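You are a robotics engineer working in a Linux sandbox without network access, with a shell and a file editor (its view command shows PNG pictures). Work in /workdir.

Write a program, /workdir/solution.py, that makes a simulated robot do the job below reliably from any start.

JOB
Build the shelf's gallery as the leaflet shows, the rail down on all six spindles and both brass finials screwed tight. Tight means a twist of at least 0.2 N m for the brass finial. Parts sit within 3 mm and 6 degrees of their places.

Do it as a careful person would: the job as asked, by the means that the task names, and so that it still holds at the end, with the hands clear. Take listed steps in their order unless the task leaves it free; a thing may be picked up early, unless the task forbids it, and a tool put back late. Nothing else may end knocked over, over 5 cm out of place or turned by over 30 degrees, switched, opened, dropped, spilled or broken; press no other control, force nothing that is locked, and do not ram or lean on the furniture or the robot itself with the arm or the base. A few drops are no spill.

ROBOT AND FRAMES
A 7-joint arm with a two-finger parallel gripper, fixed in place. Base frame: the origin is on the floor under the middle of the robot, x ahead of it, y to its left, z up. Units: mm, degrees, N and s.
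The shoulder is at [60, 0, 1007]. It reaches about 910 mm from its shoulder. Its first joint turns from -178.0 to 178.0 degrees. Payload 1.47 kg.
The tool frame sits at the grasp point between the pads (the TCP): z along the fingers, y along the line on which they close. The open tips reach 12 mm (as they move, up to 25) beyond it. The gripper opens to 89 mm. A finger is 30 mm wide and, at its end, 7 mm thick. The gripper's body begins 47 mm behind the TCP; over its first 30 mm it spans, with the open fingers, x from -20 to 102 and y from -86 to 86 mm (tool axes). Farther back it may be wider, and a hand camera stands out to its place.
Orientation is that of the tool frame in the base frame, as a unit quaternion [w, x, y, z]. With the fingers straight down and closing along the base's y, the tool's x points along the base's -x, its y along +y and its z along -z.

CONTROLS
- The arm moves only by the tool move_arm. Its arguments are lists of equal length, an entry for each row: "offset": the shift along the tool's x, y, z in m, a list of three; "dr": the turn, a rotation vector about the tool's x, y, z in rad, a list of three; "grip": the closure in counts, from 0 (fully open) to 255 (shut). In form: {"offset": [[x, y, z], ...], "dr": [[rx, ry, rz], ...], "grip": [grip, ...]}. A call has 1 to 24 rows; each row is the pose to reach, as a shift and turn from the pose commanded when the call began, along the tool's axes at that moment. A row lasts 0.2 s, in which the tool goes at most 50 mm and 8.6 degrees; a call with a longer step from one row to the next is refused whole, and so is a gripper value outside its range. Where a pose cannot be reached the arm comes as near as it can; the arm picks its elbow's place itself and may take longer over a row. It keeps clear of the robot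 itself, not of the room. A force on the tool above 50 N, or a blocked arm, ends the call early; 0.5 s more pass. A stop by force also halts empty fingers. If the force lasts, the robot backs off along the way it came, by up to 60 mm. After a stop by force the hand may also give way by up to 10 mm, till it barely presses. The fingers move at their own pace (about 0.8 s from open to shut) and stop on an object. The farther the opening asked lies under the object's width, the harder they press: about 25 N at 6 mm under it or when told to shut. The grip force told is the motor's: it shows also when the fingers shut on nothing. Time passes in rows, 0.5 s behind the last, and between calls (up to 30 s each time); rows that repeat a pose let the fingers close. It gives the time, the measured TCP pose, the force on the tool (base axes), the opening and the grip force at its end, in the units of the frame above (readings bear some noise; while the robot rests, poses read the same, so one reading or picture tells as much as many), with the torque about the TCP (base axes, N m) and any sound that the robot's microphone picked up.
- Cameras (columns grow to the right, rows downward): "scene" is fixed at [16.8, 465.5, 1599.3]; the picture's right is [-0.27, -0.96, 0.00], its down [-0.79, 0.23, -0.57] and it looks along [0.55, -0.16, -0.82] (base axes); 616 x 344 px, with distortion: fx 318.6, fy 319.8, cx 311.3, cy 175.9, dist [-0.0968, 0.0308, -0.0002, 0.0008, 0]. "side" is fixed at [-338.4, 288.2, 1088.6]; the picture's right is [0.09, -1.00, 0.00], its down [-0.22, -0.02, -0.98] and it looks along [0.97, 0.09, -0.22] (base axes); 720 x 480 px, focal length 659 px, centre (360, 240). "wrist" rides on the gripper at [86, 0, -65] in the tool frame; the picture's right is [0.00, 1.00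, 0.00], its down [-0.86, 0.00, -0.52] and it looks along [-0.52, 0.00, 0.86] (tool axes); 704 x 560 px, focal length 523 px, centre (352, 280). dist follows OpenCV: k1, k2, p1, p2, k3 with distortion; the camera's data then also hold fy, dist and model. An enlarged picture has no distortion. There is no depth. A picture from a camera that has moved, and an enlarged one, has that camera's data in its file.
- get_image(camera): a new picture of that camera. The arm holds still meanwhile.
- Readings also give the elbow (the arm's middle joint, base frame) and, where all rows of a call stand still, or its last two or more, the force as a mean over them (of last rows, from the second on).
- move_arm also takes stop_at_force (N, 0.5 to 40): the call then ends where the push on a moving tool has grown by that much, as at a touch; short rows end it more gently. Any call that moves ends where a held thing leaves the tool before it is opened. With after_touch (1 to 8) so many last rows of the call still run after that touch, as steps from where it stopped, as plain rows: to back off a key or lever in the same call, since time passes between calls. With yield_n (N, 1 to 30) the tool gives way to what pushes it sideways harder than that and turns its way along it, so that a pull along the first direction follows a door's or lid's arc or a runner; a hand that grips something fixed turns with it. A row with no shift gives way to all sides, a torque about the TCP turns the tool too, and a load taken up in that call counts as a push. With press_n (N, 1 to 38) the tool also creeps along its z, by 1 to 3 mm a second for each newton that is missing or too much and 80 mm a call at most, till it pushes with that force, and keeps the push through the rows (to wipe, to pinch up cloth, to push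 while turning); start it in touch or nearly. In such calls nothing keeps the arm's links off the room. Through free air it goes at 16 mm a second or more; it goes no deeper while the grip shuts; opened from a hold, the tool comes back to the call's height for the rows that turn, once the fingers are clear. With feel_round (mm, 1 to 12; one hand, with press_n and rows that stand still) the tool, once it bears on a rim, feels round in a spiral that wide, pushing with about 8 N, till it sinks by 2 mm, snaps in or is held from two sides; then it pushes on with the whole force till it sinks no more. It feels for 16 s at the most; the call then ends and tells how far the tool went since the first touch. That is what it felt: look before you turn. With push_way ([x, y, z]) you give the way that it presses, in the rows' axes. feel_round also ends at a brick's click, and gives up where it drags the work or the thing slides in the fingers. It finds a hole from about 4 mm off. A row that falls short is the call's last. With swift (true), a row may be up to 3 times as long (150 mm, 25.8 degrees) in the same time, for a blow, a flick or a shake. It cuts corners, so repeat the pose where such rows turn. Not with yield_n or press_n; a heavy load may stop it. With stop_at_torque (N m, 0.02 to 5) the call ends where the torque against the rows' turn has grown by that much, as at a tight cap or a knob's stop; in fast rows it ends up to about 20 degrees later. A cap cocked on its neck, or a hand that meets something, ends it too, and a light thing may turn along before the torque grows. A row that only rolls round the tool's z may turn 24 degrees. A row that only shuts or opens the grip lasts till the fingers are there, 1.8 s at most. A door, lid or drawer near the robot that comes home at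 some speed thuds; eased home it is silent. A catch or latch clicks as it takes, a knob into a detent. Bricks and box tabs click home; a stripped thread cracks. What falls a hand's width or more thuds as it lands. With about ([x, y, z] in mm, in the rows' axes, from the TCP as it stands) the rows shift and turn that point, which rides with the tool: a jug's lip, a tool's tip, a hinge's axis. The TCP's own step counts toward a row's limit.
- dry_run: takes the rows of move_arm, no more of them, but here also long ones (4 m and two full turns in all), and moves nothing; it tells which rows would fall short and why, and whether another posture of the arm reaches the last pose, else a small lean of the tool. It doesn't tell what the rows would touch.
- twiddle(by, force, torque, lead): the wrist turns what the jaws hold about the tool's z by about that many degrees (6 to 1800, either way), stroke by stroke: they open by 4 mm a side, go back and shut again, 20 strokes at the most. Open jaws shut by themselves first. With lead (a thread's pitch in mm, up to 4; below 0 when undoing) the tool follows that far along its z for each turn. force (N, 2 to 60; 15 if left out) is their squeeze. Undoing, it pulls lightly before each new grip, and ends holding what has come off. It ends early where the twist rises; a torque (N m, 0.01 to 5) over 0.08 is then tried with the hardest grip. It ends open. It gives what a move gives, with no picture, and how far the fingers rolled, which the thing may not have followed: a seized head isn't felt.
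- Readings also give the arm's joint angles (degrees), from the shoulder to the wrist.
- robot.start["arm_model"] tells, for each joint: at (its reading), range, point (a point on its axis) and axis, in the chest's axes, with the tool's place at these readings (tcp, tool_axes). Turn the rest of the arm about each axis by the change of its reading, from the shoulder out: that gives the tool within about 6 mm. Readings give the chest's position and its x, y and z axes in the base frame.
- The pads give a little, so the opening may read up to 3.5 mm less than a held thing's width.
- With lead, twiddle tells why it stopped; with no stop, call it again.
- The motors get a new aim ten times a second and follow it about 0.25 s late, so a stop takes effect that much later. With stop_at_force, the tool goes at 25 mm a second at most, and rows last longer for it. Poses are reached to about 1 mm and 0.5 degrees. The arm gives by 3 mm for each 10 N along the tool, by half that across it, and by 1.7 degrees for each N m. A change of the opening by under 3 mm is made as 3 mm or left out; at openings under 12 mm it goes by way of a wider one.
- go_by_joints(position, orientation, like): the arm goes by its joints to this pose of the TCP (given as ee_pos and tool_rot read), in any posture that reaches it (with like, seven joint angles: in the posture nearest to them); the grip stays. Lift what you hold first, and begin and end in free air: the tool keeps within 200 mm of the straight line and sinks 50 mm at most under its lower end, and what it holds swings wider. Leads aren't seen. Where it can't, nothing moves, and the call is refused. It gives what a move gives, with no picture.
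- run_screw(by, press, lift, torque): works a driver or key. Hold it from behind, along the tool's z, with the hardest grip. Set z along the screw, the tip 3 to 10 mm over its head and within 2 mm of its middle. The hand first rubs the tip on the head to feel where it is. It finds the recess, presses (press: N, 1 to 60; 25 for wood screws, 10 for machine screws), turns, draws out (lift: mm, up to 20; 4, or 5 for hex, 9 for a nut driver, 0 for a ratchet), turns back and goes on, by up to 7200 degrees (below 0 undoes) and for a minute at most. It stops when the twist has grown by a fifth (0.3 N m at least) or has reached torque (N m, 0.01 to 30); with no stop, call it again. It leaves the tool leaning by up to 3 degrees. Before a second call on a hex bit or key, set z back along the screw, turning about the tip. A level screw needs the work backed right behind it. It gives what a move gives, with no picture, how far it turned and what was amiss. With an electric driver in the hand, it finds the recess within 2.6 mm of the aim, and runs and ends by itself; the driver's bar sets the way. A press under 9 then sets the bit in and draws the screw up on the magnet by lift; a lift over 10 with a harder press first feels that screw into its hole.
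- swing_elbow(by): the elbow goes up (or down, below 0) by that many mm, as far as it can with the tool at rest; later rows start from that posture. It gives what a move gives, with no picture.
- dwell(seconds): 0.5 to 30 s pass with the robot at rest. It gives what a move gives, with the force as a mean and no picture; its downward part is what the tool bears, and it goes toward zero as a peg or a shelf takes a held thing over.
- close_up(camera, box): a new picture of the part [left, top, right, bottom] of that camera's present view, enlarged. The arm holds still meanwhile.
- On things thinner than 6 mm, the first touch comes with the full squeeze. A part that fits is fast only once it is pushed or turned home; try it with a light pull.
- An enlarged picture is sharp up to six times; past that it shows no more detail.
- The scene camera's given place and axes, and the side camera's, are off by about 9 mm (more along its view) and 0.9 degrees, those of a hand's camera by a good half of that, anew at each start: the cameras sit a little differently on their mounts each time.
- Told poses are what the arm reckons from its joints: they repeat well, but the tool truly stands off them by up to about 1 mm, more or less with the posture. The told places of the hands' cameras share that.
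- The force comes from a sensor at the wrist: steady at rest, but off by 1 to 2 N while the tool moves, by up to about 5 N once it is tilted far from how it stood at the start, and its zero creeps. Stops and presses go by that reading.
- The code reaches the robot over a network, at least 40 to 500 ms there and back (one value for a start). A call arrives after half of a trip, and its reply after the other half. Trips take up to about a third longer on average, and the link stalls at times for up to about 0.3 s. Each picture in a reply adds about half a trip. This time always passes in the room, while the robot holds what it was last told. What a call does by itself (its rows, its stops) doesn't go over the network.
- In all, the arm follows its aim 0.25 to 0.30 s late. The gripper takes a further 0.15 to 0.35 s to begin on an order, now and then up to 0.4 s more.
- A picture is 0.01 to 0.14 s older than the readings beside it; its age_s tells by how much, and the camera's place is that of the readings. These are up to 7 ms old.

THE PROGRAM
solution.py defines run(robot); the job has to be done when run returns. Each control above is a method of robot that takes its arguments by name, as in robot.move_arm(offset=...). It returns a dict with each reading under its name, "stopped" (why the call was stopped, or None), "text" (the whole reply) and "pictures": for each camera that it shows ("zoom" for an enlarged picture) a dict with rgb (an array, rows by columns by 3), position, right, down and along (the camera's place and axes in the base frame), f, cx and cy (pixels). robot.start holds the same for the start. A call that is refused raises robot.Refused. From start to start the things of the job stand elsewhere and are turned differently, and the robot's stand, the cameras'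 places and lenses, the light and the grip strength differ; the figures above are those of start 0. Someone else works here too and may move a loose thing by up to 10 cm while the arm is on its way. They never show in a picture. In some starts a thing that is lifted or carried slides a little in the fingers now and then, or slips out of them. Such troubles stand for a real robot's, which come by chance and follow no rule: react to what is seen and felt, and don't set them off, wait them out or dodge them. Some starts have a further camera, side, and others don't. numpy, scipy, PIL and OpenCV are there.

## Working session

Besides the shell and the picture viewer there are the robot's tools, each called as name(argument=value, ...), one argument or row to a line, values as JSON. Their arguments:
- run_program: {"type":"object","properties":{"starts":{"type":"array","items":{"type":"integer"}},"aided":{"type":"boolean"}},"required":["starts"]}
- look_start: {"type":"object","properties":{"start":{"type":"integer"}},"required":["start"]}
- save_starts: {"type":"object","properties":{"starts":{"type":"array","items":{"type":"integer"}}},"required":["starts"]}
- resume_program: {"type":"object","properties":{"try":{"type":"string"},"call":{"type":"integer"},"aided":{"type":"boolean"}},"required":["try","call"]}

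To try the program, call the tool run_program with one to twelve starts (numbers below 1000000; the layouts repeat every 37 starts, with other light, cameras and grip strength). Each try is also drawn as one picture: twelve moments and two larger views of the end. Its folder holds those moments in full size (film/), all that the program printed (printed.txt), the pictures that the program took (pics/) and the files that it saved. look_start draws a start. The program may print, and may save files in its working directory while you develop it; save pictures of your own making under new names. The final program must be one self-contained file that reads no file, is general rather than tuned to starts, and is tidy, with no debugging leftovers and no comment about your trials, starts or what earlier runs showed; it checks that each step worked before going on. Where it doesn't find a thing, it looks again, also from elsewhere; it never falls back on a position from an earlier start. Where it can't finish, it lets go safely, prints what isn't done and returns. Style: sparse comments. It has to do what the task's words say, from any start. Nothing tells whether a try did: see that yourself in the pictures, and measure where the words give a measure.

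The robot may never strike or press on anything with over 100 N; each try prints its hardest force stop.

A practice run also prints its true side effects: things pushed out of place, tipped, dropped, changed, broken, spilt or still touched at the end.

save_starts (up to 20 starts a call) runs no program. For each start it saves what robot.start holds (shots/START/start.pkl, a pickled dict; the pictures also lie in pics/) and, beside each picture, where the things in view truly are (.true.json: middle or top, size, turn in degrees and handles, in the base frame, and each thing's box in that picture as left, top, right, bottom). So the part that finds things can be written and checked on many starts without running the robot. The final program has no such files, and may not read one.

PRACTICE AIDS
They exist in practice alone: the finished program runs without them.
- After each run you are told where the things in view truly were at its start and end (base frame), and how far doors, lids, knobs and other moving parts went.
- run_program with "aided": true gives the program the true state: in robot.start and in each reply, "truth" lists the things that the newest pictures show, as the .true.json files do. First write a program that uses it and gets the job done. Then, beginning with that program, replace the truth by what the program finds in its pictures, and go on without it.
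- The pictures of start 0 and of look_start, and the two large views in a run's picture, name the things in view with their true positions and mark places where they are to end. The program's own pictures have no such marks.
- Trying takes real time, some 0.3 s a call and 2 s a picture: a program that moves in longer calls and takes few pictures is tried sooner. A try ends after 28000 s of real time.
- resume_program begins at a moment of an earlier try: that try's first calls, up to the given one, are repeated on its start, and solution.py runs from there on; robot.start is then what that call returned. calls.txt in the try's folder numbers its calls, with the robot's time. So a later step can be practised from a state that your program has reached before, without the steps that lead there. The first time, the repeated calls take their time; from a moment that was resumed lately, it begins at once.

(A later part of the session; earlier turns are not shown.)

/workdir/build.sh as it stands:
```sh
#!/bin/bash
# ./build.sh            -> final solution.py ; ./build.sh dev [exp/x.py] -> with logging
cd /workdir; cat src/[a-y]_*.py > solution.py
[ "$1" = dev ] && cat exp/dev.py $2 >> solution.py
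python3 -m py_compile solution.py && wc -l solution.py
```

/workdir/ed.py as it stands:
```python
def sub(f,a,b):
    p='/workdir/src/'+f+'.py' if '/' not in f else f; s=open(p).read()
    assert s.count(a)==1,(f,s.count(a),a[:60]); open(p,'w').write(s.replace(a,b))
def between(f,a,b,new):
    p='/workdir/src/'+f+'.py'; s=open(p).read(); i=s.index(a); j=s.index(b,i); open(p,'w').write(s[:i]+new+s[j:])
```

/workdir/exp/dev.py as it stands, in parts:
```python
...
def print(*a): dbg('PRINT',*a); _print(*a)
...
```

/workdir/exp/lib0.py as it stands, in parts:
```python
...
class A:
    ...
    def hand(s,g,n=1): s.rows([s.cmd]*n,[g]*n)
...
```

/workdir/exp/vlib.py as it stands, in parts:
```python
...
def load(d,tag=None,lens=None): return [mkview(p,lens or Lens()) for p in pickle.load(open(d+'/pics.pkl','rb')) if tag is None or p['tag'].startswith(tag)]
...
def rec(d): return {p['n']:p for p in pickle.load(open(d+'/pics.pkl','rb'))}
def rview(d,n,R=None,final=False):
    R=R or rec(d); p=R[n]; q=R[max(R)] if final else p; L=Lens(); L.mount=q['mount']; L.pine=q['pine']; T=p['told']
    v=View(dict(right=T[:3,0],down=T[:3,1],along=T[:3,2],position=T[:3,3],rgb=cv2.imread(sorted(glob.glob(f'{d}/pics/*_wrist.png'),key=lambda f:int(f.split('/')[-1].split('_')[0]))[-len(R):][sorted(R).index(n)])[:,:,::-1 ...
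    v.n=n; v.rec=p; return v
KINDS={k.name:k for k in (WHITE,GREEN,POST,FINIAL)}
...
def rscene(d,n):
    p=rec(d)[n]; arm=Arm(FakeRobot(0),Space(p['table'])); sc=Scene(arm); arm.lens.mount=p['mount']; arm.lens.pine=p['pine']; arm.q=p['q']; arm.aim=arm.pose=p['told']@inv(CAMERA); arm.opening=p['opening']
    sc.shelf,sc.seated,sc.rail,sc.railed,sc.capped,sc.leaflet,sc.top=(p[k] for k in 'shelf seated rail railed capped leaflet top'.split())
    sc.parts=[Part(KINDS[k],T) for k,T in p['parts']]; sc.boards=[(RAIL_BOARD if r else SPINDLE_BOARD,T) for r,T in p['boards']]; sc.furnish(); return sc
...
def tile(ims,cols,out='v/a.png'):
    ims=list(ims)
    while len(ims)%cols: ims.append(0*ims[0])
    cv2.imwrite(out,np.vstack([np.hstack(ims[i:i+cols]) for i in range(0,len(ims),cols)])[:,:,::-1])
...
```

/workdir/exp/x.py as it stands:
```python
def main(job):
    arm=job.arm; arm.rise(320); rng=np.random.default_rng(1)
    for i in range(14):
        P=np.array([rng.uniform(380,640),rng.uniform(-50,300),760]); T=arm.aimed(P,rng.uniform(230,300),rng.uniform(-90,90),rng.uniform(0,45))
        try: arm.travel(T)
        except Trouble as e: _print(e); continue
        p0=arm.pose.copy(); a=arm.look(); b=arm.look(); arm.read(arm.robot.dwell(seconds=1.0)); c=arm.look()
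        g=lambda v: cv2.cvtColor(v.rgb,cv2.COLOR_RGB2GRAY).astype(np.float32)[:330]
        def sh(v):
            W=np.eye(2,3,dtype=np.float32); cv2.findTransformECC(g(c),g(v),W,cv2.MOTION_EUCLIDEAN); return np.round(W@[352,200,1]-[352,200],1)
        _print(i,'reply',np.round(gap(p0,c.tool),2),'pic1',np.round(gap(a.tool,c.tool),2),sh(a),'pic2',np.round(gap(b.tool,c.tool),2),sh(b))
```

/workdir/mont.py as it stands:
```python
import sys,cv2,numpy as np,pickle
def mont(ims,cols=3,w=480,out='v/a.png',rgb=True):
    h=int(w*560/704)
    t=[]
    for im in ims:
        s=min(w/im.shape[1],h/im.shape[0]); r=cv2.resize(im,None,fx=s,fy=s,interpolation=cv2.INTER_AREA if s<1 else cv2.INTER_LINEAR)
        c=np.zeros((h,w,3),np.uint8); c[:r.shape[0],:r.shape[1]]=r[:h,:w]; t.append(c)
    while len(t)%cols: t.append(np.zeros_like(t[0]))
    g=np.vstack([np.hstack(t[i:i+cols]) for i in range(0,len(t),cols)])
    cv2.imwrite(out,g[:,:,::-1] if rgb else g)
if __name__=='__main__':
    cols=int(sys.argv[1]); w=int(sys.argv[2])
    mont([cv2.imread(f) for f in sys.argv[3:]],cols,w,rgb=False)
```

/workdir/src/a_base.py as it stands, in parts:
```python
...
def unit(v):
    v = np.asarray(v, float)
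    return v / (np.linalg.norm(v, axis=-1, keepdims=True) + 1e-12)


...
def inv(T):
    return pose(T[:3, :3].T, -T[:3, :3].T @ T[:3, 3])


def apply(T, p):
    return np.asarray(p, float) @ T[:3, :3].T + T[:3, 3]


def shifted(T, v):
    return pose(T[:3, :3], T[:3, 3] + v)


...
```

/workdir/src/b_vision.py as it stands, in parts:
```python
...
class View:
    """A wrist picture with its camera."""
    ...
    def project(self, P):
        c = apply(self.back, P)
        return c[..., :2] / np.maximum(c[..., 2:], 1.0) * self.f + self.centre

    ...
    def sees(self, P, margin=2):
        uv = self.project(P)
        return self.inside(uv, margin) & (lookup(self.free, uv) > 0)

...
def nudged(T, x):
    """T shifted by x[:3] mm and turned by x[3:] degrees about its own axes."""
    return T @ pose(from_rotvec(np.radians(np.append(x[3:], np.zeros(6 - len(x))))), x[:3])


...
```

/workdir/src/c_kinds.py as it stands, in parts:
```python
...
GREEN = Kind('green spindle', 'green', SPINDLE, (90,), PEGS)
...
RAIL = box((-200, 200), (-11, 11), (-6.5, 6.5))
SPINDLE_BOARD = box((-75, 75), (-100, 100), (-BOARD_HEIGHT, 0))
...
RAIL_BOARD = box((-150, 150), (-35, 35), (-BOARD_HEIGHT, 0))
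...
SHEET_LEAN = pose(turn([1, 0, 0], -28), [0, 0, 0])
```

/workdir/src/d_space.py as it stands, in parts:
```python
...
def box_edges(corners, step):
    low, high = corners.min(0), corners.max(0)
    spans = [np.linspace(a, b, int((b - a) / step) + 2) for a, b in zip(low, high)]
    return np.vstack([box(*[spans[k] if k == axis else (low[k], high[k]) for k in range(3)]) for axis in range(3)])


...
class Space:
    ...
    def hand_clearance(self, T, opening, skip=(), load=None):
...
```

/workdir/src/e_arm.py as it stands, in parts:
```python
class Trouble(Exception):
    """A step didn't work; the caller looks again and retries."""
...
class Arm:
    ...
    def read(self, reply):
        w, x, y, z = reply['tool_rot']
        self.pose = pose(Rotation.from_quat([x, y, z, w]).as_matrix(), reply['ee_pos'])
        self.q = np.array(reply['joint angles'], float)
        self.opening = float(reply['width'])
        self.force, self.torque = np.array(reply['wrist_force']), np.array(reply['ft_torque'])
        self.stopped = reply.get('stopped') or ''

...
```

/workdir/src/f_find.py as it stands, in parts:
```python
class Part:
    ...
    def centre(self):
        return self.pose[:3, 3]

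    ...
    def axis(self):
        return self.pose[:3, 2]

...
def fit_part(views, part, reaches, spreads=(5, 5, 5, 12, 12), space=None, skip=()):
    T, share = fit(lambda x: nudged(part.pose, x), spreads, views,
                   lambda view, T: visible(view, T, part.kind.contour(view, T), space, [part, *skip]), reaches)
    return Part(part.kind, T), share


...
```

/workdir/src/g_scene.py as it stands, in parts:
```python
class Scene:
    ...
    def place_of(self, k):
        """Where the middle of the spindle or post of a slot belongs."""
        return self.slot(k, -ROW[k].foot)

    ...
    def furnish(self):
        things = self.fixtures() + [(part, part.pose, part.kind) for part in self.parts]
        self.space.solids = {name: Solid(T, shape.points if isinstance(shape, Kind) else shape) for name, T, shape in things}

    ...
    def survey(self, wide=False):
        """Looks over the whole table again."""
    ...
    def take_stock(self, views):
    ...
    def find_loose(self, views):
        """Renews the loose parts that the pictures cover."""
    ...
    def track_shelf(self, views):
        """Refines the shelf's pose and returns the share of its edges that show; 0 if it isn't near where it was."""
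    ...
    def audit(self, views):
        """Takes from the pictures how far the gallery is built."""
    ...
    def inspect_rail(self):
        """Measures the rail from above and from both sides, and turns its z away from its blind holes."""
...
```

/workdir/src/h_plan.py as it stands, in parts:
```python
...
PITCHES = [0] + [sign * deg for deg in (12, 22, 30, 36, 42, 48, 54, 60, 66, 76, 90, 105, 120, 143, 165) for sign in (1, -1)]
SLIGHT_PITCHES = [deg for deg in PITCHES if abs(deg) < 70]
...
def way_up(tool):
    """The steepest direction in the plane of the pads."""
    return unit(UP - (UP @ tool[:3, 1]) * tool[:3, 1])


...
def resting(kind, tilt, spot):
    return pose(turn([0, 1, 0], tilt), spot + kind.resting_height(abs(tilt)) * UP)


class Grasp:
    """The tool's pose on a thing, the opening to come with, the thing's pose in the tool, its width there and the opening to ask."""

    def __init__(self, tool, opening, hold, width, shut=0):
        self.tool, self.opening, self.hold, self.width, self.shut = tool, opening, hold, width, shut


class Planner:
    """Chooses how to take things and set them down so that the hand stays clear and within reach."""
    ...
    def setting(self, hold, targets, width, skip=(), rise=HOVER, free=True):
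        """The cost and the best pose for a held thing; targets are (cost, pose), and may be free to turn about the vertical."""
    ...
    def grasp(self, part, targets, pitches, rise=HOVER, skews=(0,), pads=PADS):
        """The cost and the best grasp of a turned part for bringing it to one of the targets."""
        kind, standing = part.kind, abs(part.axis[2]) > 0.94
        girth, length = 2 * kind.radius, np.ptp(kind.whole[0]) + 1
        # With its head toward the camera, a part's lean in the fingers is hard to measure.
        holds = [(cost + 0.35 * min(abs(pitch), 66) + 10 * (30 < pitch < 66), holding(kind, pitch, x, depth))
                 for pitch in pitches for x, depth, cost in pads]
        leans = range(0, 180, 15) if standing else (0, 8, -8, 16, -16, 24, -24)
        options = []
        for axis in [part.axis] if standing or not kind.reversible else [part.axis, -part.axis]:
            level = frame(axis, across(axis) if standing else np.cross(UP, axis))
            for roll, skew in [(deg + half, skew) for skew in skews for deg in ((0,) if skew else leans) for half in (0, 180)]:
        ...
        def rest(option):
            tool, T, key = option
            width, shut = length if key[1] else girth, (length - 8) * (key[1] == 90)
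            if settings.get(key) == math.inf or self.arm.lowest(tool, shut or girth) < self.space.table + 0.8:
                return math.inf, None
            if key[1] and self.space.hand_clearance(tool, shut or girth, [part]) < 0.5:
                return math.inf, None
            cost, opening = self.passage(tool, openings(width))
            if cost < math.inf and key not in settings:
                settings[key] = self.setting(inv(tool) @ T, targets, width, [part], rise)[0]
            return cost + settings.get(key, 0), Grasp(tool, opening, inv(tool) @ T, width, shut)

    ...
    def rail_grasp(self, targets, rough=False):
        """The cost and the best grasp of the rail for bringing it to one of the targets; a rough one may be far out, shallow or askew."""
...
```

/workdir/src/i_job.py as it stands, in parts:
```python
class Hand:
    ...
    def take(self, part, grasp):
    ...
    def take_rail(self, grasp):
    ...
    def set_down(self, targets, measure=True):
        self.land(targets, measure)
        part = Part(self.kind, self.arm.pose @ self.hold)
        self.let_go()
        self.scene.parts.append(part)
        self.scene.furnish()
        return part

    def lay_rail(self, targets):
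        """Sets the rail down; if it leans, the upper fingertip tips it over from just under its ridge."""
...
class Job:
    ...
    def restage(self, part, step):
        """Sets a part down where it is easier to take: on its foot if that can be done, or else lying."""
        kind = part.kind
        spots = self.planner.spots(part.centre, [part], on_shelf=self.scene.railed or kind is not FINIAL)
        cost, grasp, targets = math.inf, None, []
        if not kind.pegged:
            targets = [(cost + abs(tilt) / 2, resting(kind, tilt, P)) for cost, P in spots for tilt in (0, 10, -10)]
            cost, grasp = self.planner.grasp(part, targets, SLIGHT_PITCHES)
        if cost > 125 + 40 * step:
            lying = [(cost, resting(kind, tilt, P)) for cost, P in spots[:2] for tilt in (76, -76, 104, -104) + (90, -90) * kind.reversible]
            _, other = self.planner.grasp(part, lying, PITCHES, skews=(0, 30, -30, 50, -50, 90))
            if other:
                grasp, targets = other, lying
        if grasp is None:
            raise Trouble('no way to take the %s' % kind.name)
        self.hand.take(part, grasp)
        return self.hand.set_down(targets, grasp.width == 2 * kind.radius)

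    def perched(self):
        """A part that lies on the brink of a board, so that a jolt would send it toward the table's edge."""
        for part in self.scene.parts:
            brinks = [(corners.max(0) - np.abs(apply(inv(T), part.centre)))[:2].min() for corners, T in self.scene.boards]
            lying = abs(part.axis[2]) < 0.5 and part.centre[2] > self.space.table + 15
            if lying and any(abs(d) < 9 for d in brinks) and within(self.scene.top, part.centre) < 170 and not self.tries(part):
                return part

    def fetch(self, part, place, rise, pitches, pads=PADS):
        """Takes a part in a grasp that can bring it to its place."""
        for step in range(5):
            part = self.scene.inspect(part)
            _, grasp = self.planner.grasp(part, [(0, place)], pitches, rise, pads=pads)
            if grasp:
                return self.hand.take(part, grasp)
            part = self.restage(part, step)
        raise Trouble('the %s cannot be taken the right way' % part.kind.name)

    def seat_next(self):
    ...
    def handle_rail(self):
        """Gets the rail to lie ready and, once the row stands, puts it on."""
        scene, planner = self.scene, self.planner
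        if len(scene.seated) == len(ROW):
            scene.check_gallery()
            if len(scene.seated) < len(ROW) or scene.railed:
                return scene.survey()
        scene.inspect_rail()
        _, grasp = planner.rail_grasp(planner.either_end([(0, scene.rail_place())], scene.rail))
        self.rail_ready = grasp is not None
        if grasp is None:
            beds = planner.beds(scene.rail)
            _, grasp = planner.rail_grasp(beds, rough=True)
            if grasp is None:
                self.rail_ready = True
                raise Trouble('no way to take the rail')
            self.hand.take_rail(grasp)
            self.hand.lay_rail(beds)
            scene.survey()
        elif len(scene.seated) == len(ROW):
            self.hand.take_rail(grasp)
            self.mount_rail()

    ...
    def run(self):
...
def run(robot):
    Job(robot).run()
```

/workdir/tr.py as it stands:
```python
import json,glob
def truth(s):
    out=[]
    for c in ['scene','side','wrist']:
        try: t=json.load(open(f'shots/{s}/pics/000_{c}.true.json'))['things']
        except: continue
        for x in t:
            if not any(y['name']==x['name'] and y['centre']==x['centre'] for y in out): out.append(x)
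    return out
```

```bash
cd /workdir && awk '$2>225 && $2<300' runs/057_start1002/calls.txt | tr '\n' ';'; echo; cat src/e_arm.py; sed -n 1,75p src/b_vision.py
```

```text
134 226.9 s move_arm;135 229.2 s go_by_joints;136 230.0 s go_by_joints;137 230.0 s get_image;138 230.9 s move_arm;139 234.6 s move_arm;140 236.0 s move_arm;141 237.8 s move_arm;142 239.4 s go_by_joints;143 241.5 s go_by_joints;144 243.4 s go_by_joints;145 243.5 s get_image;146 244.8 s move_arm;147 247.4 s move_arm;148 249.0 s move_arm;149 250.4 s move_arm;150 252.0 s move_arm;151 252.0 s get_image;152 255.0 s go_by_joints;153 255.1 s get_image;154 258.5 s go_by_joints;155 259.3 s go_by_joints;156 259.4 s get_image;157 261.6 s move_arm;158 262.4 s go_by_joints;159 265.5 s go_by_joints;160 266.3 s go_by_joints;161 266.3 s get_image;162 267.2 s move_arm;163 271.1 s move_arm;164 272.7 s move_arm;165 274.6 s move_arm;166 276.3 s go_by_joints;167 277.9 s go_by_joints;168 278.9 s dwell;169 280.5 s move_arm;170 282.5 s go_by_joints;171 282.6 s get_image;172 284.6 s go_by_joints;173 284.7 s get_image;174 286.8 s go_by_joints;175 286.8 s get_image;176 288.2 s go_by_joints;177 288.3 s get_image;178 290.0 s go_by_joints;179 290.0 s get_image;180 292.8 s go_by_joints;181 292.9 s get_image;182 294.7 s go_by_joints;183 294.8 s get_image;184 297.1 s go_by_joints;185 297.2 s get_image;186 298.7 s go_by_joints;187 298.8 s get_image;


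class Trouble(Exception):
    """A step didn't work; the caller looks again and retries."""


def downward(p, camera_bearing, tilt=0):
    """A tool pose with the fingers down and the camera toward a bearing; tilt raises the camera's side."""
    x = heading(camera_bearing)
    return pose(np.column_stack([x, np.cross(x, UP), -UP]) @ turn([0, 1, 0], tilt), p)


class Arm:
    FULL = 88.8

    def __init__(self, robot, space):
        self.robot, self.space = robot, space
        self.model = Kinematics(robot.start)
        self.lens = Lens()
        self.load = None
        self.read(robot.start)
        self.aim = self.pose.copy()
        self.counts = self.counts_for(self.opening)

    def read(self, reply):
        w, x, y, z = reply['tool_rot']
        self.pose = pose(Rotation.from_quat([x, y, z, w]).as_matrix(), reply['ee_pos'])
        self.q = np.array(reply['joint angles'], float)
        self.opening = float(reply['width'])
        self.force, self.torque = np.array(reply['wrist_force']), np.array(reply['ft_torque'])
        self.stopped = reply.get('stopped') or ''

    def counts_for(self, opening):
        return int(np.clip(round((self.FULL - opening) / 0.3483), 0, 255))

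    def look(self):
        return View(self.robot.get_image(camera='wrist')['pictures']['wrist'], self.lens, self.opening, self.load)

    def rows(self, poses, counts=None, **options):
        """Runs through the poses; returns whether the call ran to its end."""
        counts = counts or [self.counts] * len(poses)
        steps = [inv(self.aim) @ T for T in poses]
        self.read(self.robot.move_arm(offset=[(D[:3, 3] / 1000).tolist() for D in steps],
                                      dr=[rotvec(D[:3, :3]).tolist() for D in steps], grip=counts, **options))
        self.counts = counts[-1]
        miss, twist = gap(self.pose, poses[-1])
        short = max(gap(self.aim, poses[-1])) > 0.01 and (miss > 2.5 + 0.35 * norm(self.force) or twist > 2 + 2 * norm(self.torque))
        if 'press_n' in options or 'yield_n' in options:
            self.settle()
        elif self.stopped or short:
            path = [self.aim] + list(poses)
            path = [blend(A, B, t) for A, B in zip(path, path[1:]) for t in np.linspace(0, 1, 21)]
            self.settle()
            nearest = min(path, key=lambda T: np.dot(gap(T, self.aim), (1, 1)))
            if np.dot(gap(nearest, self.aim), (1, 1)) < 2.5:
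                self.aim = nearest
            self.stopped = self.stopped or 'fell short' * (miss > 6 or twist > 4)
        else:
            self.aim = poses[-1].copy()
        return not self.stopped

    def settle(self):
        """Takes the commanded pose from the readings, allowing for how far the arm gives."""
        z = self.pose[:3, 2]
        push = self.force if norm(self.force) > 3 else np.zeros(3)
        self.aim = shifted(self.pose, -0.15 * (push + (push @ z) * z))

    def line(self, T, step=25, **options):
        distance, twist = gap(self.aim, T)
        n = max(1, math.ceil(distance / step), math.ceil(twist / 7))
        return self.follow([blend(self.aim, T, (i + 1) / n) for i in range(n)], **options)

    def follow(self, poses, **options):
        return all(self.rows(poses[i:i + 24], **options) for i in range(0, len(poses), 24))

    def touch(self, T, force=4.0, gently=10):
        """Goes toward T, slowly over the last millimetres; returns whether it met something on the way."""
        distance, twist = gap(self.aim, T)
        gently = min(gently, distance)
        left = np.concatenate([np.linspace(distance, gently, math.ceil((distance - gently) / 5) + 1)[1:],
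                               np.linspace(gently, 0, max(math.ceil(gently / 1.5), math.ceil(twist / 7)) + 1)[1:]])
        if self.follow([blend(T, self.aim, d / max(distance, 1e-6)) for d in left], stop_at_force=force):
            return False
        if 'force' not in self.stopped:
            raise Trouble('the arm was stopped: ' + self.stopped)
        return True

    def go(self, T, step=25):
        if not self.line(T, step):
            raise Trouble('the arm was stopped: ' + self.stopped)

    def press(self, **options):
        """Pushes down lightly and gives way sideways, so that a chamfer can guide what is held."""
        self.rows([self.aim] * 10, press_n=6, push_way=(-self.aim[2, :3]).tolist(), **(options or {'yield_n': 1}))

    def twiddle(self, by, **options):
        self.read(self.robot.twiddle(by=by, **options))
        self.settle()
        self.counts = self.counts_for(self.opening)

    def open_to(self, opening):
        if self.counts != self.counts_for(opening):
            self.rows([self.aim] * 2, [self.counts_for(opening)] * 2)

    def strain(self, q):
        """How awkward postures are."""
        q = np.atleast_2d(q)
        over = np.maximum(np.abs(q - [0, 20, 0, 95, 0, 55, 0]) - [95, 60, 40, 55, 70, 65, 125], 0)
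        return 0.3 * np.abs(q[:, 2]) + 0.1 * np.abs(q[:, 4]) + over @ [4, 1, 1, 3, 1, 1.5, 1.5]

    def posture(self, T, near=None, fine=False):
        """The best posture for a pose and its cost, or None."""
        Q = self.model.postures(T, np.arange(-172, 173, 1.0 if fine else 4.0))
        Q = Q[(Q[:, 3] > 30) & (np.abs(Q[:, 2]) < 110) & (np.abs(Q[:, 4]) < 120) & (Q[:, 5] > -50)]
        if not len(Q):
            return None, math.inf
        cost = self.strain(Q)
        rank = cost if near is None else 0.3 * cost + np.abs(Q - near).sum(1)
        return Q[np.argmin(rank)], cost[np.argmin(rank)]

    def reachable(self, poses):
        """The cost of passing through the poses in one posture."""
        q, worst = self.posture(poses[0])
        for T in poses[1:]:
            if q is None:
                break
            last, (q, cost) = q, self.posture(T, q)
            worst = math.inf if q is None or np.abs(q - last).max() > 50 else max(worst, cost)
        return worst

    def lowest(self, T, opening=None):
        """The height of the hand's lowest point: with the given opening, or as it is and with its load."""
        points = hand_corners(opening or self.opening)
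        if opening is None and self.load is not None:
            points = np.vstack([points, self.load])
        return (points @ T[2, :3]).min() + T[2, 3]

    def raised(self, q, height):
        T = self.model.frames(q)[0, -1]
        rise = height - self.lowest(T)
        if rise < 5:
            return q
        for back in (0, 30, 70, 130):
            up, _ = self.posture(shifted(T, rise * UP - back * unit(flat(T[:3, 3] - self.model.shoulder))), q, True)
            if up is not None:
                return up
        return q

    def room(self, a, b, margin, goal):
        """Whether the straight way in joint angles from a to b stays clear; less is asked near where the arm is, and near its goal."""
        distance, twist = gap(*self.model.frames(np.array([a, b]))[:, -1])
        n = int(distance / 15 + twist / (3 if self.load is not None else 7) + np.abs(a - b).max() / 10) + 2
        ends = [(T, self.space.hand_clearance(T, self.opening, load=self.load)) for T in self.model.frames(np.array([self.q, goal]))[:, -1]]
        for F in self.model.frames(np.linspace(a, b, n)):
            need = min([margin] + [clear - 2 + 0.2 * sum(gap(T, F[-1])) for T, clear in ends])
            if self.space.hand_clearance(F[-1], self.opening, load=self.load) < need or self.space.arm_clearance(F) < 0:
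                return False
        return True

    def route(self, goal):
        ends = self.model.frames(np.array([self.q, goal]))[:, -1]
        if gap(*ends)[0] < 70 and np.abs(goal - self.q).max() < 50 and self.room(self.q, goal, 12, goal):
            return [goal]
        heights = (115, 150, 200, 290) if self.load is None else (28, 40, 55, 70, 85, 100, 120, 150, 200, 290)
        stages = {}
        # The lowest way that is clear; a degree of lift at the shoulder raises its middle by about 15 mm.
        for height, lift in sorted(box(heights, (0, 3, 7, 15, 30), [0])[:, :2].tolist(), key=lambda o: o[0] + 16 * o[1]):
            if height not in stages:
                a, b = (self.raised(q, self.space.table + height) for q in (self.q, goal))
                stages[height] = [a, b] if self.room(self.q, a, 3, goal) and self.room(b, goal, 3, goal) else []
            way = stages[height]
            if way and lift:
                way = [way[0], np.mean(way, 0) - [0, lift, 0, 0, 0, lift, 0], way[1]]
            if way and all(self.room(a, b, 12, goal) for a, b in zip(way, way[1:])):
                return way + [goal]
        raise Trouble('no clear way for the arm')

    def by_joints(self, q, T=None):
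        """Goes straight in joint angles to a posture; returns False if the robot declines."""
        T = self.model.frames(q)[0, -1] if T is None else T
        x, y, z, w = Rotation.from_matrix(T[:3, :3]).as_quat()
        try:
            self.read(self.robot.go_by_joints(position=T[:3, 3].tolist(), orientation=[w, x, y, z], like=q.tolist()))
        except self.robot.Refused:
            return False
        self.aim = T.copy()
        reason = self.stopped
        if reason or gap(self.pose, T)[0] > 2.5:
            self.read(self.robot.dwell(seconds=0.5))
        if reason or gap(self.pose, T)[0] > 4:
            self.settle()
            raise Trouble('the arm was stopped: ' + (reason or 'fell short'))
        return True

    def leg(self, a, b, T=None):
        """Goes from posture a to b; where the joints can't, the tool takes the same way by rows."""
        if np.abs(self.q - a).max() < 10 or self.room(self.q, b, 12, b):
            if self.by_joints(b, T) or self.by_joints((self.q + b) / 2) and self.by_joints(b, T):
                return
            a = self.q
        way = list(self.model.frames(np.linspace(a, b, int(np.abs(b - a).max() / 20) + 2))[1:, -1])
        for P in way if T is None else way[:-1] + [T]:
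            self.go(P)

    def rise(self, height):
        self.leg(self.q, self.raised(self.q, self.space.table + height))

    def travel(self, T):
        """Goes to a pose through free air, over the things on the table."""
        goal, _ = self.posture(T, fine=True)
        if goal is None:
            raise Trouble('out of reach')
        last = self.q
        for q in self.route(goal)[:-1]:
            if np.abs(q - last).max() > 1 and np.abs(q - goal).max() > 1e-6:
                self.leg(last, q)
                last = q
        self.leg(last, goal, T)

    def aimed(self, P, distance, camera_bearing, tilt):
        """The tool pose from which the camera has P in the middle of its picture."""
        T = downward(np.zeros(3), camera_bearing, tilt)
        return shifted(T, P - apply(T @ CAMERA @ self.lens.mount, [0, -0.06 * distance, distance]))

    def viewpoint(self, points, distance, skip=(), apart=(), side=None):
        """A pose to see the points from: at an angle to the eyes in apart, or as near to a given side as may be."""
        P = points.mean(0)
        options = []
        for swing in range(-180, 180, 20):
            for tilt in (-20, -5, 10, 25, 40, 55, 65):
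                for far in (distance, distance * 1.35):
                    T = self.aimed(P, far, bearing(self.aim[:3, 0]) + swing, tilt)
                    eye = apply(T, CAMERA[:3, 3])
                    cost = abs(angle(eye - P, UP) - 30) if side is None else 2 * angle(eye - P, side)
                    cost += 0.1 * abs(swing) + (far - distance) / 4 + sum(3 * max(0, 38 - angle(eye - P, e - P)) for e in apart)
                    options.append((cost, T, eye))
        best, least = None, math.inf
        for cost, T, eye in sorted(options, key=lambda o: o[0]):
            if cost >= least:
                break
            cost += 0.5 * self.posture(T)[1]
            if cost < least and self.space.hand_clearance(T, self.opening, load=self.load) > 20:
                cost += 150 * self.space.hidden(eye, points, skip).mean()
                if cost < least:
                    best, least = T, cost
        if best is None:
            raise Trouble('no place to look from')
        return best


CAMERA = pose(frame([-0.517, 0, 0.856], [-0.856, 0, -0.517]), [86, 0, -64.3])
BURNT = math.log(246 + 12)


class Lens:
    """What is learnt about the wrist camera: the error of its mount and how pine looks to it."""

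    def __init__(self):
        self.mount = np.eye(4)
        self.pine = np.log([167, 142, 110]).astype(np.float32)


class View:
    """A wrist picture with its camera."""

    def __init__(self, picture, lens, opening, load=None):
        u, _, v = np.linalg.svd(np.column_stack([picture['right'], picture['down'], picture['along']]))
        self.told = pose(u @ v, picture['position'])
        self.tool = self.told @ inv(CAMERA)
        self.f = float(picture['f'])
        self.centre = np.array([picture['cx'], picture['cy']]) - 0.5
        self.rgb = np.asarray(picture['rgb'])
        self.size = np.array(self.rgb.shape[1::-1])
        self.opening = opening
        self.hand = finger_pieces(opening) + ([] if load is None else [load])
        self.logs = np.log(cv2.GaussianBlur(self.rgb.astype(np.float32), (0, 0), 0.8) + 12)
        self.adopt(lens)

    def adopt(self, lens):
        self.pose = self.told @ lens.mount
        self.back = inv(self.pose)
        self.eye = self.pose[:3, 3]
        self.pine = lens.pine
        self.maps = {}
        hand = silhouette(self, self.tool, self.hand)
        self.free = 1 - cv2.dilate(hand, np.ones((2 * int(0.005 * self.f) + 1,) * 2, np.uint8))

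    def project(self, P):
        c = apply(self.back, P)
        return c[..., :2] / np.maximum(c[..., 2:], 1.0) * self.f + self.centre

    def scale(self, P):
        """Pixels per millimetre at P."""
        return self.f / max(apply(self.back, P)[2], 1.0)

    def on_level(self, uv, z):
        uv = np.asarray(uv, float)
        ray = np.concatenate([(uv - self.centre) / self.f, np.ones(uv.shape[:-1] + (1,))], -1) @ self.pose[:3, :3].T
        return self.eye + ray * ((z - self.eye[2]) / np.minimum(ray[..., 2:], -1e-3))

    def inside(self, uv, margin=0):
        return np.all((uv >= margin) & (uv <= self.size - 1 - margin), -1)

    def sees(self, P, margin=2):
        uv = self.project(P)
        return self.inside(uv, margin) & (lookup(self.free, uv) > 0)

    def tones(self):
        """Redness, lightness and blueness against pine; a burnt-out channel goes on as in pine, unless all are burnt out."""
        red, light, blue = cv2.split(self.logs - self.pine)
        pale = np.maximum(ramp(self.logs[..., 2], BURNT - 0.005, BURNT + 0.025), ramp(blue - light, 0.18, 0.24))
        burnt = ramp(self.logs, BURNT - 0.02, BURNT + 0.01) * (1 - pale[..., None])
        light = light + burnt[..., 1] * np.maximum(blue - light, 0)
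        red, blue = red - light, blue - light
        return red + burnt[..., 0] * np.maximum(-0.65 * np.maximum(blue, 0) - red, 0), light, blue

    def colour(self, name):
        """From 0 to 1, how much each pixel has that colour."""
        if not self.maps:
            red, light, blue = self.tones()
            green = np.minimum(ramp(-red - 0.8 * blue, 0.1, 0.24), ramp(-red, 0.1, 0.18)) * ramp(light, -1.3, -1)
            brass = ramp(0.7 * red - blue, 0.15, 0.33)
            gleam = ramp(light, 0.15, 0.3) * ramp(red - blue, -0.4, -0.25)
```

```bash
cd /workdir; cat > exp/t1002.py <<'E'
exec(open('exp/vlib.py').read())
import json,os
d='runs/058_start1002'; R=rec(d)
n=min(k for k,p in R.items() if p['seated'] and len(p['seated'])==5)
sc=rscene(d,n); print(sc.seated)
e='runs/057_start1002'
calls=[l.split() for l in open(e+'/calls.txt') if l[0].isdigit()]
shots=[int(c[0]) for c in calls if c[3]=='get_image']
pics=dict(zip(shots,[p for p in sorted(glob.glob(e+'/pics/*.png')) if not os.path.basename(p).startswith('000')]))
def V(c,opening=23):
    j=json.load(open(pics[c][:-3]+'json')); j['rgb']=cv2.imread(pics[c])[:,:,::-1].copy()
    return View(j,sc.arm.lens,opening)
views=[V(c) for c in range(171,188,2)]
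def show():
    print('rail',None if sc.rail is None else (sc.rail[:3,3],sc.rail[:3,0]))
    for p in sc.parts: print('  ',p.kind.name,p.centre,p.axis)
print(sc.track_shelf(views)); sc.audit(views); print(sc.seated); sc.take_stock(views); show()
close=[V(190),V(192)]
sc.find_loose(close); show()
part=[p for p in sc.parts if p.kind is GREEN][0]
part.pose=fit_part(close,part,(1.5,.8,.5),space=sc.space)[0].pose; sc.furnish(); show()
pickle.dump((sc.shelf,sc.seated,sc.rail,[(p.kind.name,p.pose) for p in sc.parts],[(c is RAIL_BOARD,T) for c,T in sc.boards],n),open('exp/s1002.pkl','wb'))
pl=Planner(sc)
print('direct',pl.grasp(part,[(0,sc.place_of(5))],SLIGHT_PITCHES,35))
spots=pl.spots(part.centre,[part])
lying=[(c,resting(GREEN,t,P)) for c,P in spots[:2] for t in (76,-76,104,-104,90,-90)]
c,g=pl.grasp(part,lying,PITCHES,skews=(0,30,-30,50,-50,90))
print(c,g and (g.tool,g.opening,g.width,g.shut))
T=V(196,88).tool; print('real hover',T)
print('rail in tool',apply(inv(shifted(T,-55*way_up(T)))@sc.rail,RAIL))
mont([v.rgb for v in close+[V(161),V(171),V(173),V(175)]],3,480)
E
time python3 exp/t1002.py
```

```text
{1, 2, 3, 4, 6}
0.8826151560178306
{1, 2, 3, 4, 6}
rail (array([359.21, 135.78, 762.24]), array([-0.66,  0.76, -0.  ]))
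   green spindle [486.41  13.28 748.18] [0.25 0.97 0.02]
   post [769.49 105.89 768.43] [ 0. -0.  1.]
   post [187.75 565.7  768.22] [0.01 0.   1.  ]
   finial [729.74 146.16 752.13] [ 0.14 -0.97  0.21]
   finial [263.96 596.11 752.03] [-0.52 -0.82  0.22]
   white spindle [322.11  79.38 787.99] [0.02 0.02 1.  ]
rail (array([359.21, 135.78, 762.24]), array([-0.66,  0.76, -0.  ]))
   green spindle [486.41  13.28 748.18] [0.25 0.97 0.02]
   post [769.49 105.89 768.43] [ 0. -0.  1.]
   post [187.75 565.7  768.22] [0.01 0.   1.  ]
   finial [729.74 146.16 752.13] [ 0.14 -0.97  0.21]
   finial [263.96 596.11 752.03] [-0.52 -0.82  0.22]
   white spindle [322.11  79.38 787.99] [0.02 0.02 1.  ]
rail (array([359.21, 135.78, 762.24]), array([-0.66,  0.76, -0.  ]))
   green spindle [486.88  13.07 748.01] [ 0.25  0.97 -0.01]
   post [769.49 105.89 768.43] [ 0. -0.  1.]
   post [187.75 565.7  768.22] [0.01 0.   1.  ]
   finial [729.74 146.16 752.13] [ 0.14 -0.97  0.21]
   finial [263.96 596.11 752.03] [-0.52 -0.82  0.22]
   white spindle [322.11  79.38 787.99] [0.02 0.02 1.  ]
direct (inf, None)
78.92353555172417 (array([[  0.58,  -0.81,   0.  , 490.27],
       [ -0.81,  -0.58,  -0.01,   8.29],
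       [  0.01,  -0.  ,  -1.  , 766.35],
       [  0.  ,   0.  ,   0.  ,   1.  ]]), np.float64(88.0), np.float64(74.0), np.float64(0.0))
real hover [[  0.58  -0.82   0.   489.98]
 [ -0.82  -0.58  -0.01   8.55]
 [  0.01   0.    -1.   821.45]
 [  0.     0.     0.     1.  ]]
rail in tool [[  18.44    2.34   10.44]
 [  18.55    2.42   -2.56]
 [  20.57   24.23   10.59]
 [  20.68   24.31   -2.41]
 [-379.66   41.14    7.48]
 [-379.56   41.21   -5.52]
 [-377.53   63.03    7.63]
 [-377.42   63.11   -5.37]]
real	0m26.603s
user	0m28.074s
sys	0m0.904s
```

```bash
cd /workdir && PYTHONPATH=. python3 - <<'E'
from ed import *
sub('h_plan','''class Grasp:
''','''def plan_gap(rail, part):
    """How far a part is from a rail, seen from above."""
    return cdist(apply(part.pose, part.kind.points)[:, :2], apply(rail, box_edges(RAIL, 3))[:, :2]).min()


class Grasp:
''')
sub('h_plan','''        kind, standing = part.kind, abs(part.axis[2]) > 0.94
''','''        kind, standing, rail = part.kind, abs(part.axis[2]) > 0.94, self.scene.rail
        if rail is not None and plan_gap(rail, part) < 2 and apply(rail, RAIL)[:, 2].min() > part.centre[2]:
            return math.inf, None
''')
sub('h_plan','''            if key[1] and self.space.hand_clearance(tool, shut or girth, [part]) < 0.5:
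''','''            if key[1] and any(self.space.hand_clearance(tool, w, [part]) < 0.5 for w in np.arange(shut or girth, width, 14)):
''')
sub('i_job','''        if grasp is None:
            raise Trouble('no way to take the %s' % kind.name)
        self.hand.take(part, grasp)
        return self.hand.set_down(targets, grasp.width == 2 * kind.radius)
''','''        if grasp is None:
            return self.uncover(part)
        self.hand.take(part, grasp)
        return self.hand.set_down(targets, grasp.width == 2 * kind.radius)

    def uncover(self, part):
        """Lays the rail aside from a part that has rolled under it or against it."""
        scene = self.scene
        if scene.rail is None or plan_gap(scene.rail, part) > 20:
            raise Trouble('no way to take the %s' % part.kind.name)
        scene.inspect_rail()
        self.move_rail([(cost, T) for cost, T in self.planner.beds(scene.rail) if plan_gap(T, part) > 22])
        return part

    def move_rail(self, beds):
        _, grasp = self.planner.rail_grasp(beds, rough=True)
        self.rail_ready = grasp is None
        if grasp is None:
            raise Trouble('no way to take the rail')
        self.hand.take_rail(grasp)
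        self.hand.lay_rail(beds)
        self.scene.survey()
''')
sub('i_job','''            beds = planner.beds(scene.rail)
            _, grasp = planner.rail_grasp(beds, rough=True)
            if grasp is None:
                self.rail_ready = True
                raise Trouble('no way to take the rail')
            self.hand.take_rail(grasp)
            self.hand.lay_rail(beds)
            scene.survey()
''','''            self.move_rail(planner.beds(scene.rail))
''')
E
cat > exp/t1002b.py <<'E'
exec(open('exp/vlib.py').read())
shelf,seated,rail,parts,boards,n=pickle.load(open('exp/s1002.pkl','rb')); print(n)
sc=rscene('runs/058_start1002',n); sc.shelf,sc.seated,sc.rail=shelf,seated,rail
if sc.rail[2,2]<0: sc.rail=nudged(sc.rail,[0,0,0,180])
sc.parts=[Part(KINDS[k],T) for k,T in parts]; sc.boards=[(RAIL_BOARD if r else SPINDLE_BOARD,T) for r,T in boards]; sc.furnish()
part=sc.parts[0]; pl=Planner(sc); print(plan_gap(sc.rail,part), apply(sc.rail,RAIL)[:,2].min(), part.centre)
def lying():
    t=time.time(); spots=pl.spots(part.centre,[part])
    ly=[(c,resting(GREEN,t,P)) for c,P in spots[:2] for t in (76,-76,104,-104,90,-90)]
    c,g=pl.grasp(part,ly,PITCHES,skews=(0,30,-30,50,-50,90)); print(c,g and (g.opening,g.width,g.shut),time.time()-t)
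lying()
beds=pl.beds(sc.rail); print([(round(c),T[:3,3].round(),round(plan_gap(T,part))) for c,T in beds])
beds=[(c,T) for c,T in beds if plan_gap(T,part)>22]
c,g=pl.rail_grasp(beds,rough=True); print(c,g.hold[:3,3]); c,T=pl.setting(g.hold,beds,g.width,['rail'],free=False); print(c,T[:3,3])
sc.rail=T; sc.furnish(); lying(); print(pl.grasp(part,[(0,sc.place_of(5))],SLIGHT_PITCHES,35))
E
python3 exp/t1002b.py
```

```text
149
0.1941979154440726 755.2787939960034 [486.88  13.07 748.01]
inf None 0.07591080665588379
[(0, array([359., 135., 762.]), 0), (108, array([359., 135., 762.]), 0), (30, array([320., 181., 762.]), 26), (138, array([320., 181., 762.]), 26), (30, array([399.,  90., 762.]), 0), (138, array([399.,  90., 762.]), 0), (130, array([463., 266., 768.]), 123), (28, array([463., 266., 768.]), 123), (0, array([359., 135., 762.]), 0), (108, array([359., 135., 762.]), 0), (30, array([320., 181., 762.]), 26), (138, array([320., 181., 762.]), 26), (30, array([399.,  90., 762.]), 0), (138, array([399.,  90., 762.]), 0), (130, array([463., 266., 768.]), 123), (28, array([463., 266., 768.]), 123)]
104.83119606511885 [ 0.    0.   20.76]
42.52915226495015 [463.27 265.59 768.18]
60.56213538952919 (29.9, 15.9, np.float64(0.0)) 1.2458076477050781
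(np.float64(118.97496689270454), <__main__.Grasp object at 0x7fd7ec43def0>)
```

```bash
cd /workdir && cat > exp/resurvey.py <<'E'
def main(job):
    job.rail_ready=True; job.scene.survey(); job.run()
E
python3 resume.py 058_start1002 149 exp/resurvey.py 187
```

```text
2338 solution.py
```

resume_program(
  try="057_start1002",
  call=187,
  aided=true,
)

```text
start 1002: the program ran to its end; ended at 1169 s after 306 calls; force stops 0; side effects: none; picture: runs/059_start1002/film.png
truly, at the start (base frame, mm): pine shelf board middle [451.0, 250.0, 791.0], turned -44.0 degrees; white gallery spindle middle [163.0, 453.0, 787.0], turned -45.0 degrees; green gallery spindle middle [212.0, 403.0, 787.0], turned -45.0 degrees; white gallery spindle middle [205.0, 495.0, 787.0], turned -45.0 degrees; gallery post middle [189.0, 565.0, 768.0], turned 40.0 degrees; white gallery spindle middle [619.0, -39.0, 787.0], turned -37.0 degrees; green gallery spindle middle [674.0, -81.0, 787.0], turned -37.0 degrees; white gallery spindle middle [655.0, 9.0, 787.0], turned -37.0 degrees; gallery post middle [770.0, 106.0, 768.0], turned 129.0 degrees; gallery rail middle [361.0, 135.0, 763.0], turned -49.0 degrees; brass finial middle [266.0, 598.0, 752.0], turned 59.0 degrees; brass finial middle [730.0, 149.0, 752.0], turned 99.0 degrees; shelf leaflet middle [588.0, 533.0, 873.0], turned -60.0 degrees; spindle board middle [226.0, 467.0, 749.0], turned -45.0 degrees; rail board middle [361.0, 135.0, 748.0], turned -49.0 degrees
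truly, at the end (base frame, mm): pine shelf board middle [448.0, 243.0, 791.0], turned -44.0 degrees; white gallery spindle middle [330.0, 308.0, 790.0], turned -44.0 degrees; green gallery spindle middle [367.0, 271.0, 790.0], turned -73.0 degrees; white gallery spindle middle [405.0, 236.0, 790.0], turned -89.0 degrees; gallery post middle [291.0, 343.0, 790.0], turned 37.0 degrees; white gallery spindle middle [518.0, 128.0, 790.0], turned -21.0 degrees; green gallery spindle middle [481.0, 165.0, 790.0], turned -2.0 degrees; white gallery spindle middle [443.0, 200.0, 790.0], turned -6.0 degrees; gallery post middle [556.0, 93.0, 790.0], turned -171.0 degrees; gallery rail middle [424.0, 218.0, 825.0], turned -44.0 degrees; brass finial middle [292.0, 343.0, 847.0], turned -33.0 degrees; brass finial middle [556.0, 93.0, 847.0], turned 129.0 degrees; baluster board middle [680.0, -16.0, 749.0], turned -37.0 degrees; rail board middle [361.0, 135.0, 748.0], turned -49.0 degrees
the gallery is built
```

```bash
cd /workdir; W=170 ./lg 059_start1002 | grep -vE "^ *#|track_shelf|standing|route" | head -70; ./sm 059
```

```text
> survey
< audit None seated [1, 2, 3, 4, 6] railed False capped set() 
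< fit_rail (T[359.3 135.7 762.5] z[-0.01 -0.01  1.  ] 0.98)  
< take_stock None table 739.5 rail T[359.3 135.7 762.5] z[-0.01 -0.01  1.  ] boards 3 leaflet True parts post@[769.7 105.7 768.2]/0 green spindle@[486.1  13.1 747.6]/89
> seat_next
< inspect green spindle@[486.3  13.  747.6]/91 share 0.84 d [-0.05 -0.27 -0.05] r [-0.22  1.26  0.  ] [208, 210] 13s
< grasp (inf None)  
> restage green spindle@[486.3  13.  747.6]/91 0
< grasp (inf None)  
< fit_rail (T[359.7 135.8 762.9] z[-0.01 -0.01  1.  ] 0.89)  3s
< inspect_rail None T[359.7 135.8 762.9] z[-0.01 -0.01  1.  ] 15s
< rail_grasp (101.37 G(psi0 lean1 x0 z21 open36.0 w22))  
hover fit share 1.00 d [-0.   -0.11  0.11] r [-0.   -0.02  0.03] [225]
> lay_rail list8
< measure_hold False rail hold [-1.33  0.09 23.63] pitch -0.6 
< land -0.25  9s
> survey
< audit None seated [1, 2, 3, 4, 6] railed False capped set() 
< fit_rail (T[463.2 264.  768.2] z[-0.01 -0.01 -1.  ] 0.96)  3s
< take_stock None table 739.5 rail T[463.2 264.  768.2] z[-0.01 -0.01 -1.  ] boards 3 leaflet True parts post@[769.6 105.7 768.1]/0 green spindle@[486.2  12.8 748.7
< restage green spindle@[486.3  13.  747.6]/91  83s
< inspect green spindle@[486.3  13.2 747.4]/90 share 0.89 d [-0.02 -0.01 -0.  ] r [ 0.03 -0.02  0.  ] [259, 263] 19s
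< grasp (122.71 G(psi-48 lean42 x-11 z22 open29.9 w16))  
hover fit share 0.88 d [-0.15 -0.13  0.32] r [0.16 0.47 0.  ] [268]
< measure_hold False share 0.93 d [0.62 0.43 0.31] r -0.4 v276 
> handle_rail
< fit_rail (T[463.4 264.1 767.8] z[-0.01 -0.01  1.  ] 0.99)  4s
< inspect_rail None T[463.4 264.1 767.8] z[-0.01 -0.01  1.  ] 14s
< rail_grasp (50.68 G(psi0 lean1 x0 z21 open36.0 w22))  
> seat_next
< inspect post@[187.7 566.1 768.1]/0 share 0.93 d [-0. -0.  0.] r [-0.    0.01  0.  ] [303, 305] 6s
< grasp (8.67 G(psi0 lean0 x0 z16 open38 w24))  
hover fit share 0.93 d [ 0.39 -0.31  0.05] r [-0.39  0.07  0.  ] [308]
< measure_hold False share 0.82 d [ 0.57  0.21 -0.49] r -0.1 v314 
> seat_next
< inspect post@[769.9 105.9 767.6]/0 share 0.89 d [ 0.   -0.   -0.03] r [ 0.02  0.02 -0.  ] [323, 326] 7s
< grasp (31.43 G(psi22 lean22 x-0 z16 open38 w24))  
hover fit share 0.89 d [0.03 0.35 0.48] r [-0.07  0.16  0.  ] [330]
< measure_hold False share 0.83 d [-0.18  0.3  -0.67] r 0.0 v336 
> handle_rail
< audit None seated [0, 1, 2, 3, 4, 5, 6, 7] railed False capped set() 
< fit_rail (T[463.2 264.6 767.9] z[-0.01 -0.01  1.  ] 0.93)  4s
< inspect_rail None T[463.2 264.6 767.9] z[-0.01 -0.01  1.  ] 14s
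< rail_grasp (49.23 G(psi0 lean1 x0 z21 open36.0 w22))  
hover fit share 1.00 d [ 0.    0.13 -0.04] r [-0.   -0.02 -0.03] [364]
> mount_rail
< measure_hold False rail hold [-0.79  0.07 20.63] pitch -0.2 
< audit None seated [0, 1, 2, 3, 4, 5, 6, 7] railed True capped set() 
> cap_next
< inspect finial@[264.  595.7 752.4]/78 share 0.73 d [ 0.03 -0.01  0.02] r [ 0.04  0.15 -0.  ] [387, 391] 7s
< grasp (inf None)  
> restage finial@[264.  595.7 752.4]/78 0
< grasp (87.27 G(psi-42 lean36 x-6 z18 open38.8 w25))  4s
hover fit share 0.79 d [ 0.1  -0.3   0.03] r [-0.28 -1.36 -0.  ] [395]
> set_down list15 True
< measure_hold False share 0.79 d [-3.46  0.04  0.54] r -2.3 v403 
< land 1.61  9s
< set_down finial@[403.9 454.9 761.1]/10  10s
< restage finial@[403.9 454.9 761.1]/10  24s
< inspect finial@[404.  454.9 758. ]/0 share 0.69 d [-0.01 -0.   -0.03] r [0.4  0.23 0.  ] [409, 412] 4s
< grasp (7.34 G(psi0 lean0 x0 z16 open38.8 w25))  
hover fit share 0.91 d [ 0.05 -0.68 -1.1 ] r [-0.61  1.51  0.  ] [417]
< measure_hold False share 0.81 d [ 0.69 -0.52  0.32] r 1.9 v423 
< measure_hold False share 0.81 d [-1.06  0.05  1.12] r -0.1 v429 
> screw 0
> cap_next
< inspect finial@[729.6 146.2 751.9]/78 share 0.80 d [-0.01  0.01 -0.02] r [-0.05  0.11 -0.  ] [444, 447] 6s
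< grasp (inf None)  
> restage finial@[729.6 146.2 751.9]/78 0
< grasp (104.76 G(psi-36 lean42 x-9 z20 open38.8 w25))  
== 059_start1002 END calls 493 pics 87 real 1065 cpu 110 rods:0 press:3 feel:1 lay:1 restage:3 astray:0 high:157
220:the gallery is built|
```

View /workdir/runs/059_start1002/film.png

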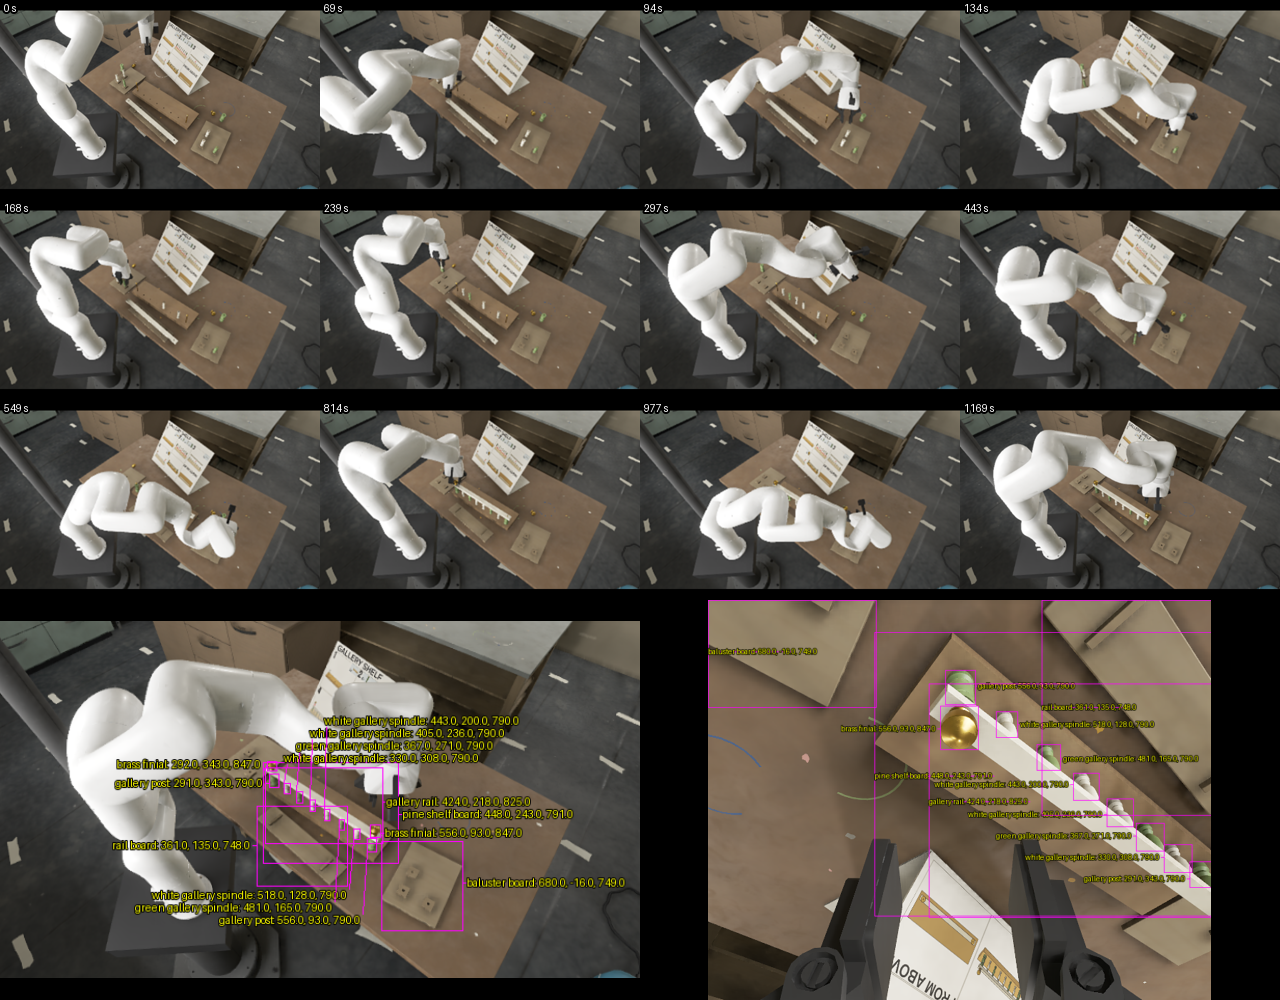

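```bash
cd /workdir && cat > exp/leaf.py <<'E'
exec(open('exp/vlib.py').read())
ims=[]
for d in sorted(glob.glob('runs/056_*'))+sorted(glob.glob('runs/051_*')):
    R=rec(d); last=R[max(R)]
    if last['leaflet'] is None: continue
    T=last['leaflet']@SHEET_LEAN
    xs,zs=np.meshgrid(np.linspace(-213,213,380),np.linspace(300,0,268))
    P=apply(T,np.dstack([xs,0*xs,zs]).reshape(-1,3))
    acc=np.zeros((len(P),3),np.uint8); best=np.zeros(len(P))
    def cover(p):
        c=apply(inv(p['told']@last['mount']),P[::500]); uv=c[:,:2]/np.maximum(c[:,2:],1)*p['f']+p['centre']
        return np.mean((uv>0).all(1)&(uv<[704,560]).all(1))*max(0,-unit(p['told'][:3,3]-P.mean(0))@T[:3,1])
    for n in sorted(R,key=lambda n:-cover(R[n]))[:4]:
        v=rview(d,n,R,True); ok=v.sees(P)&(best==0); uv=v.project(P).astype(np.float32).reshape(268,380,2)
        im=cv2.remap(v.rgb,uv[...,0],uv[...,1],cv2.INTER_LINEAR).reshape(-1,3); acc[ok]=im[ok]; best[ok]=1
    im=acc.reshape(268,380,3).copy(); cv2.putText(im,d.split('start')[1],(5,20),0,.6,(255,0,0),2); ims.append(im)
tile(ims[:16],4)
E
python3 exp/leaf.py
```

```text
(no output)
```

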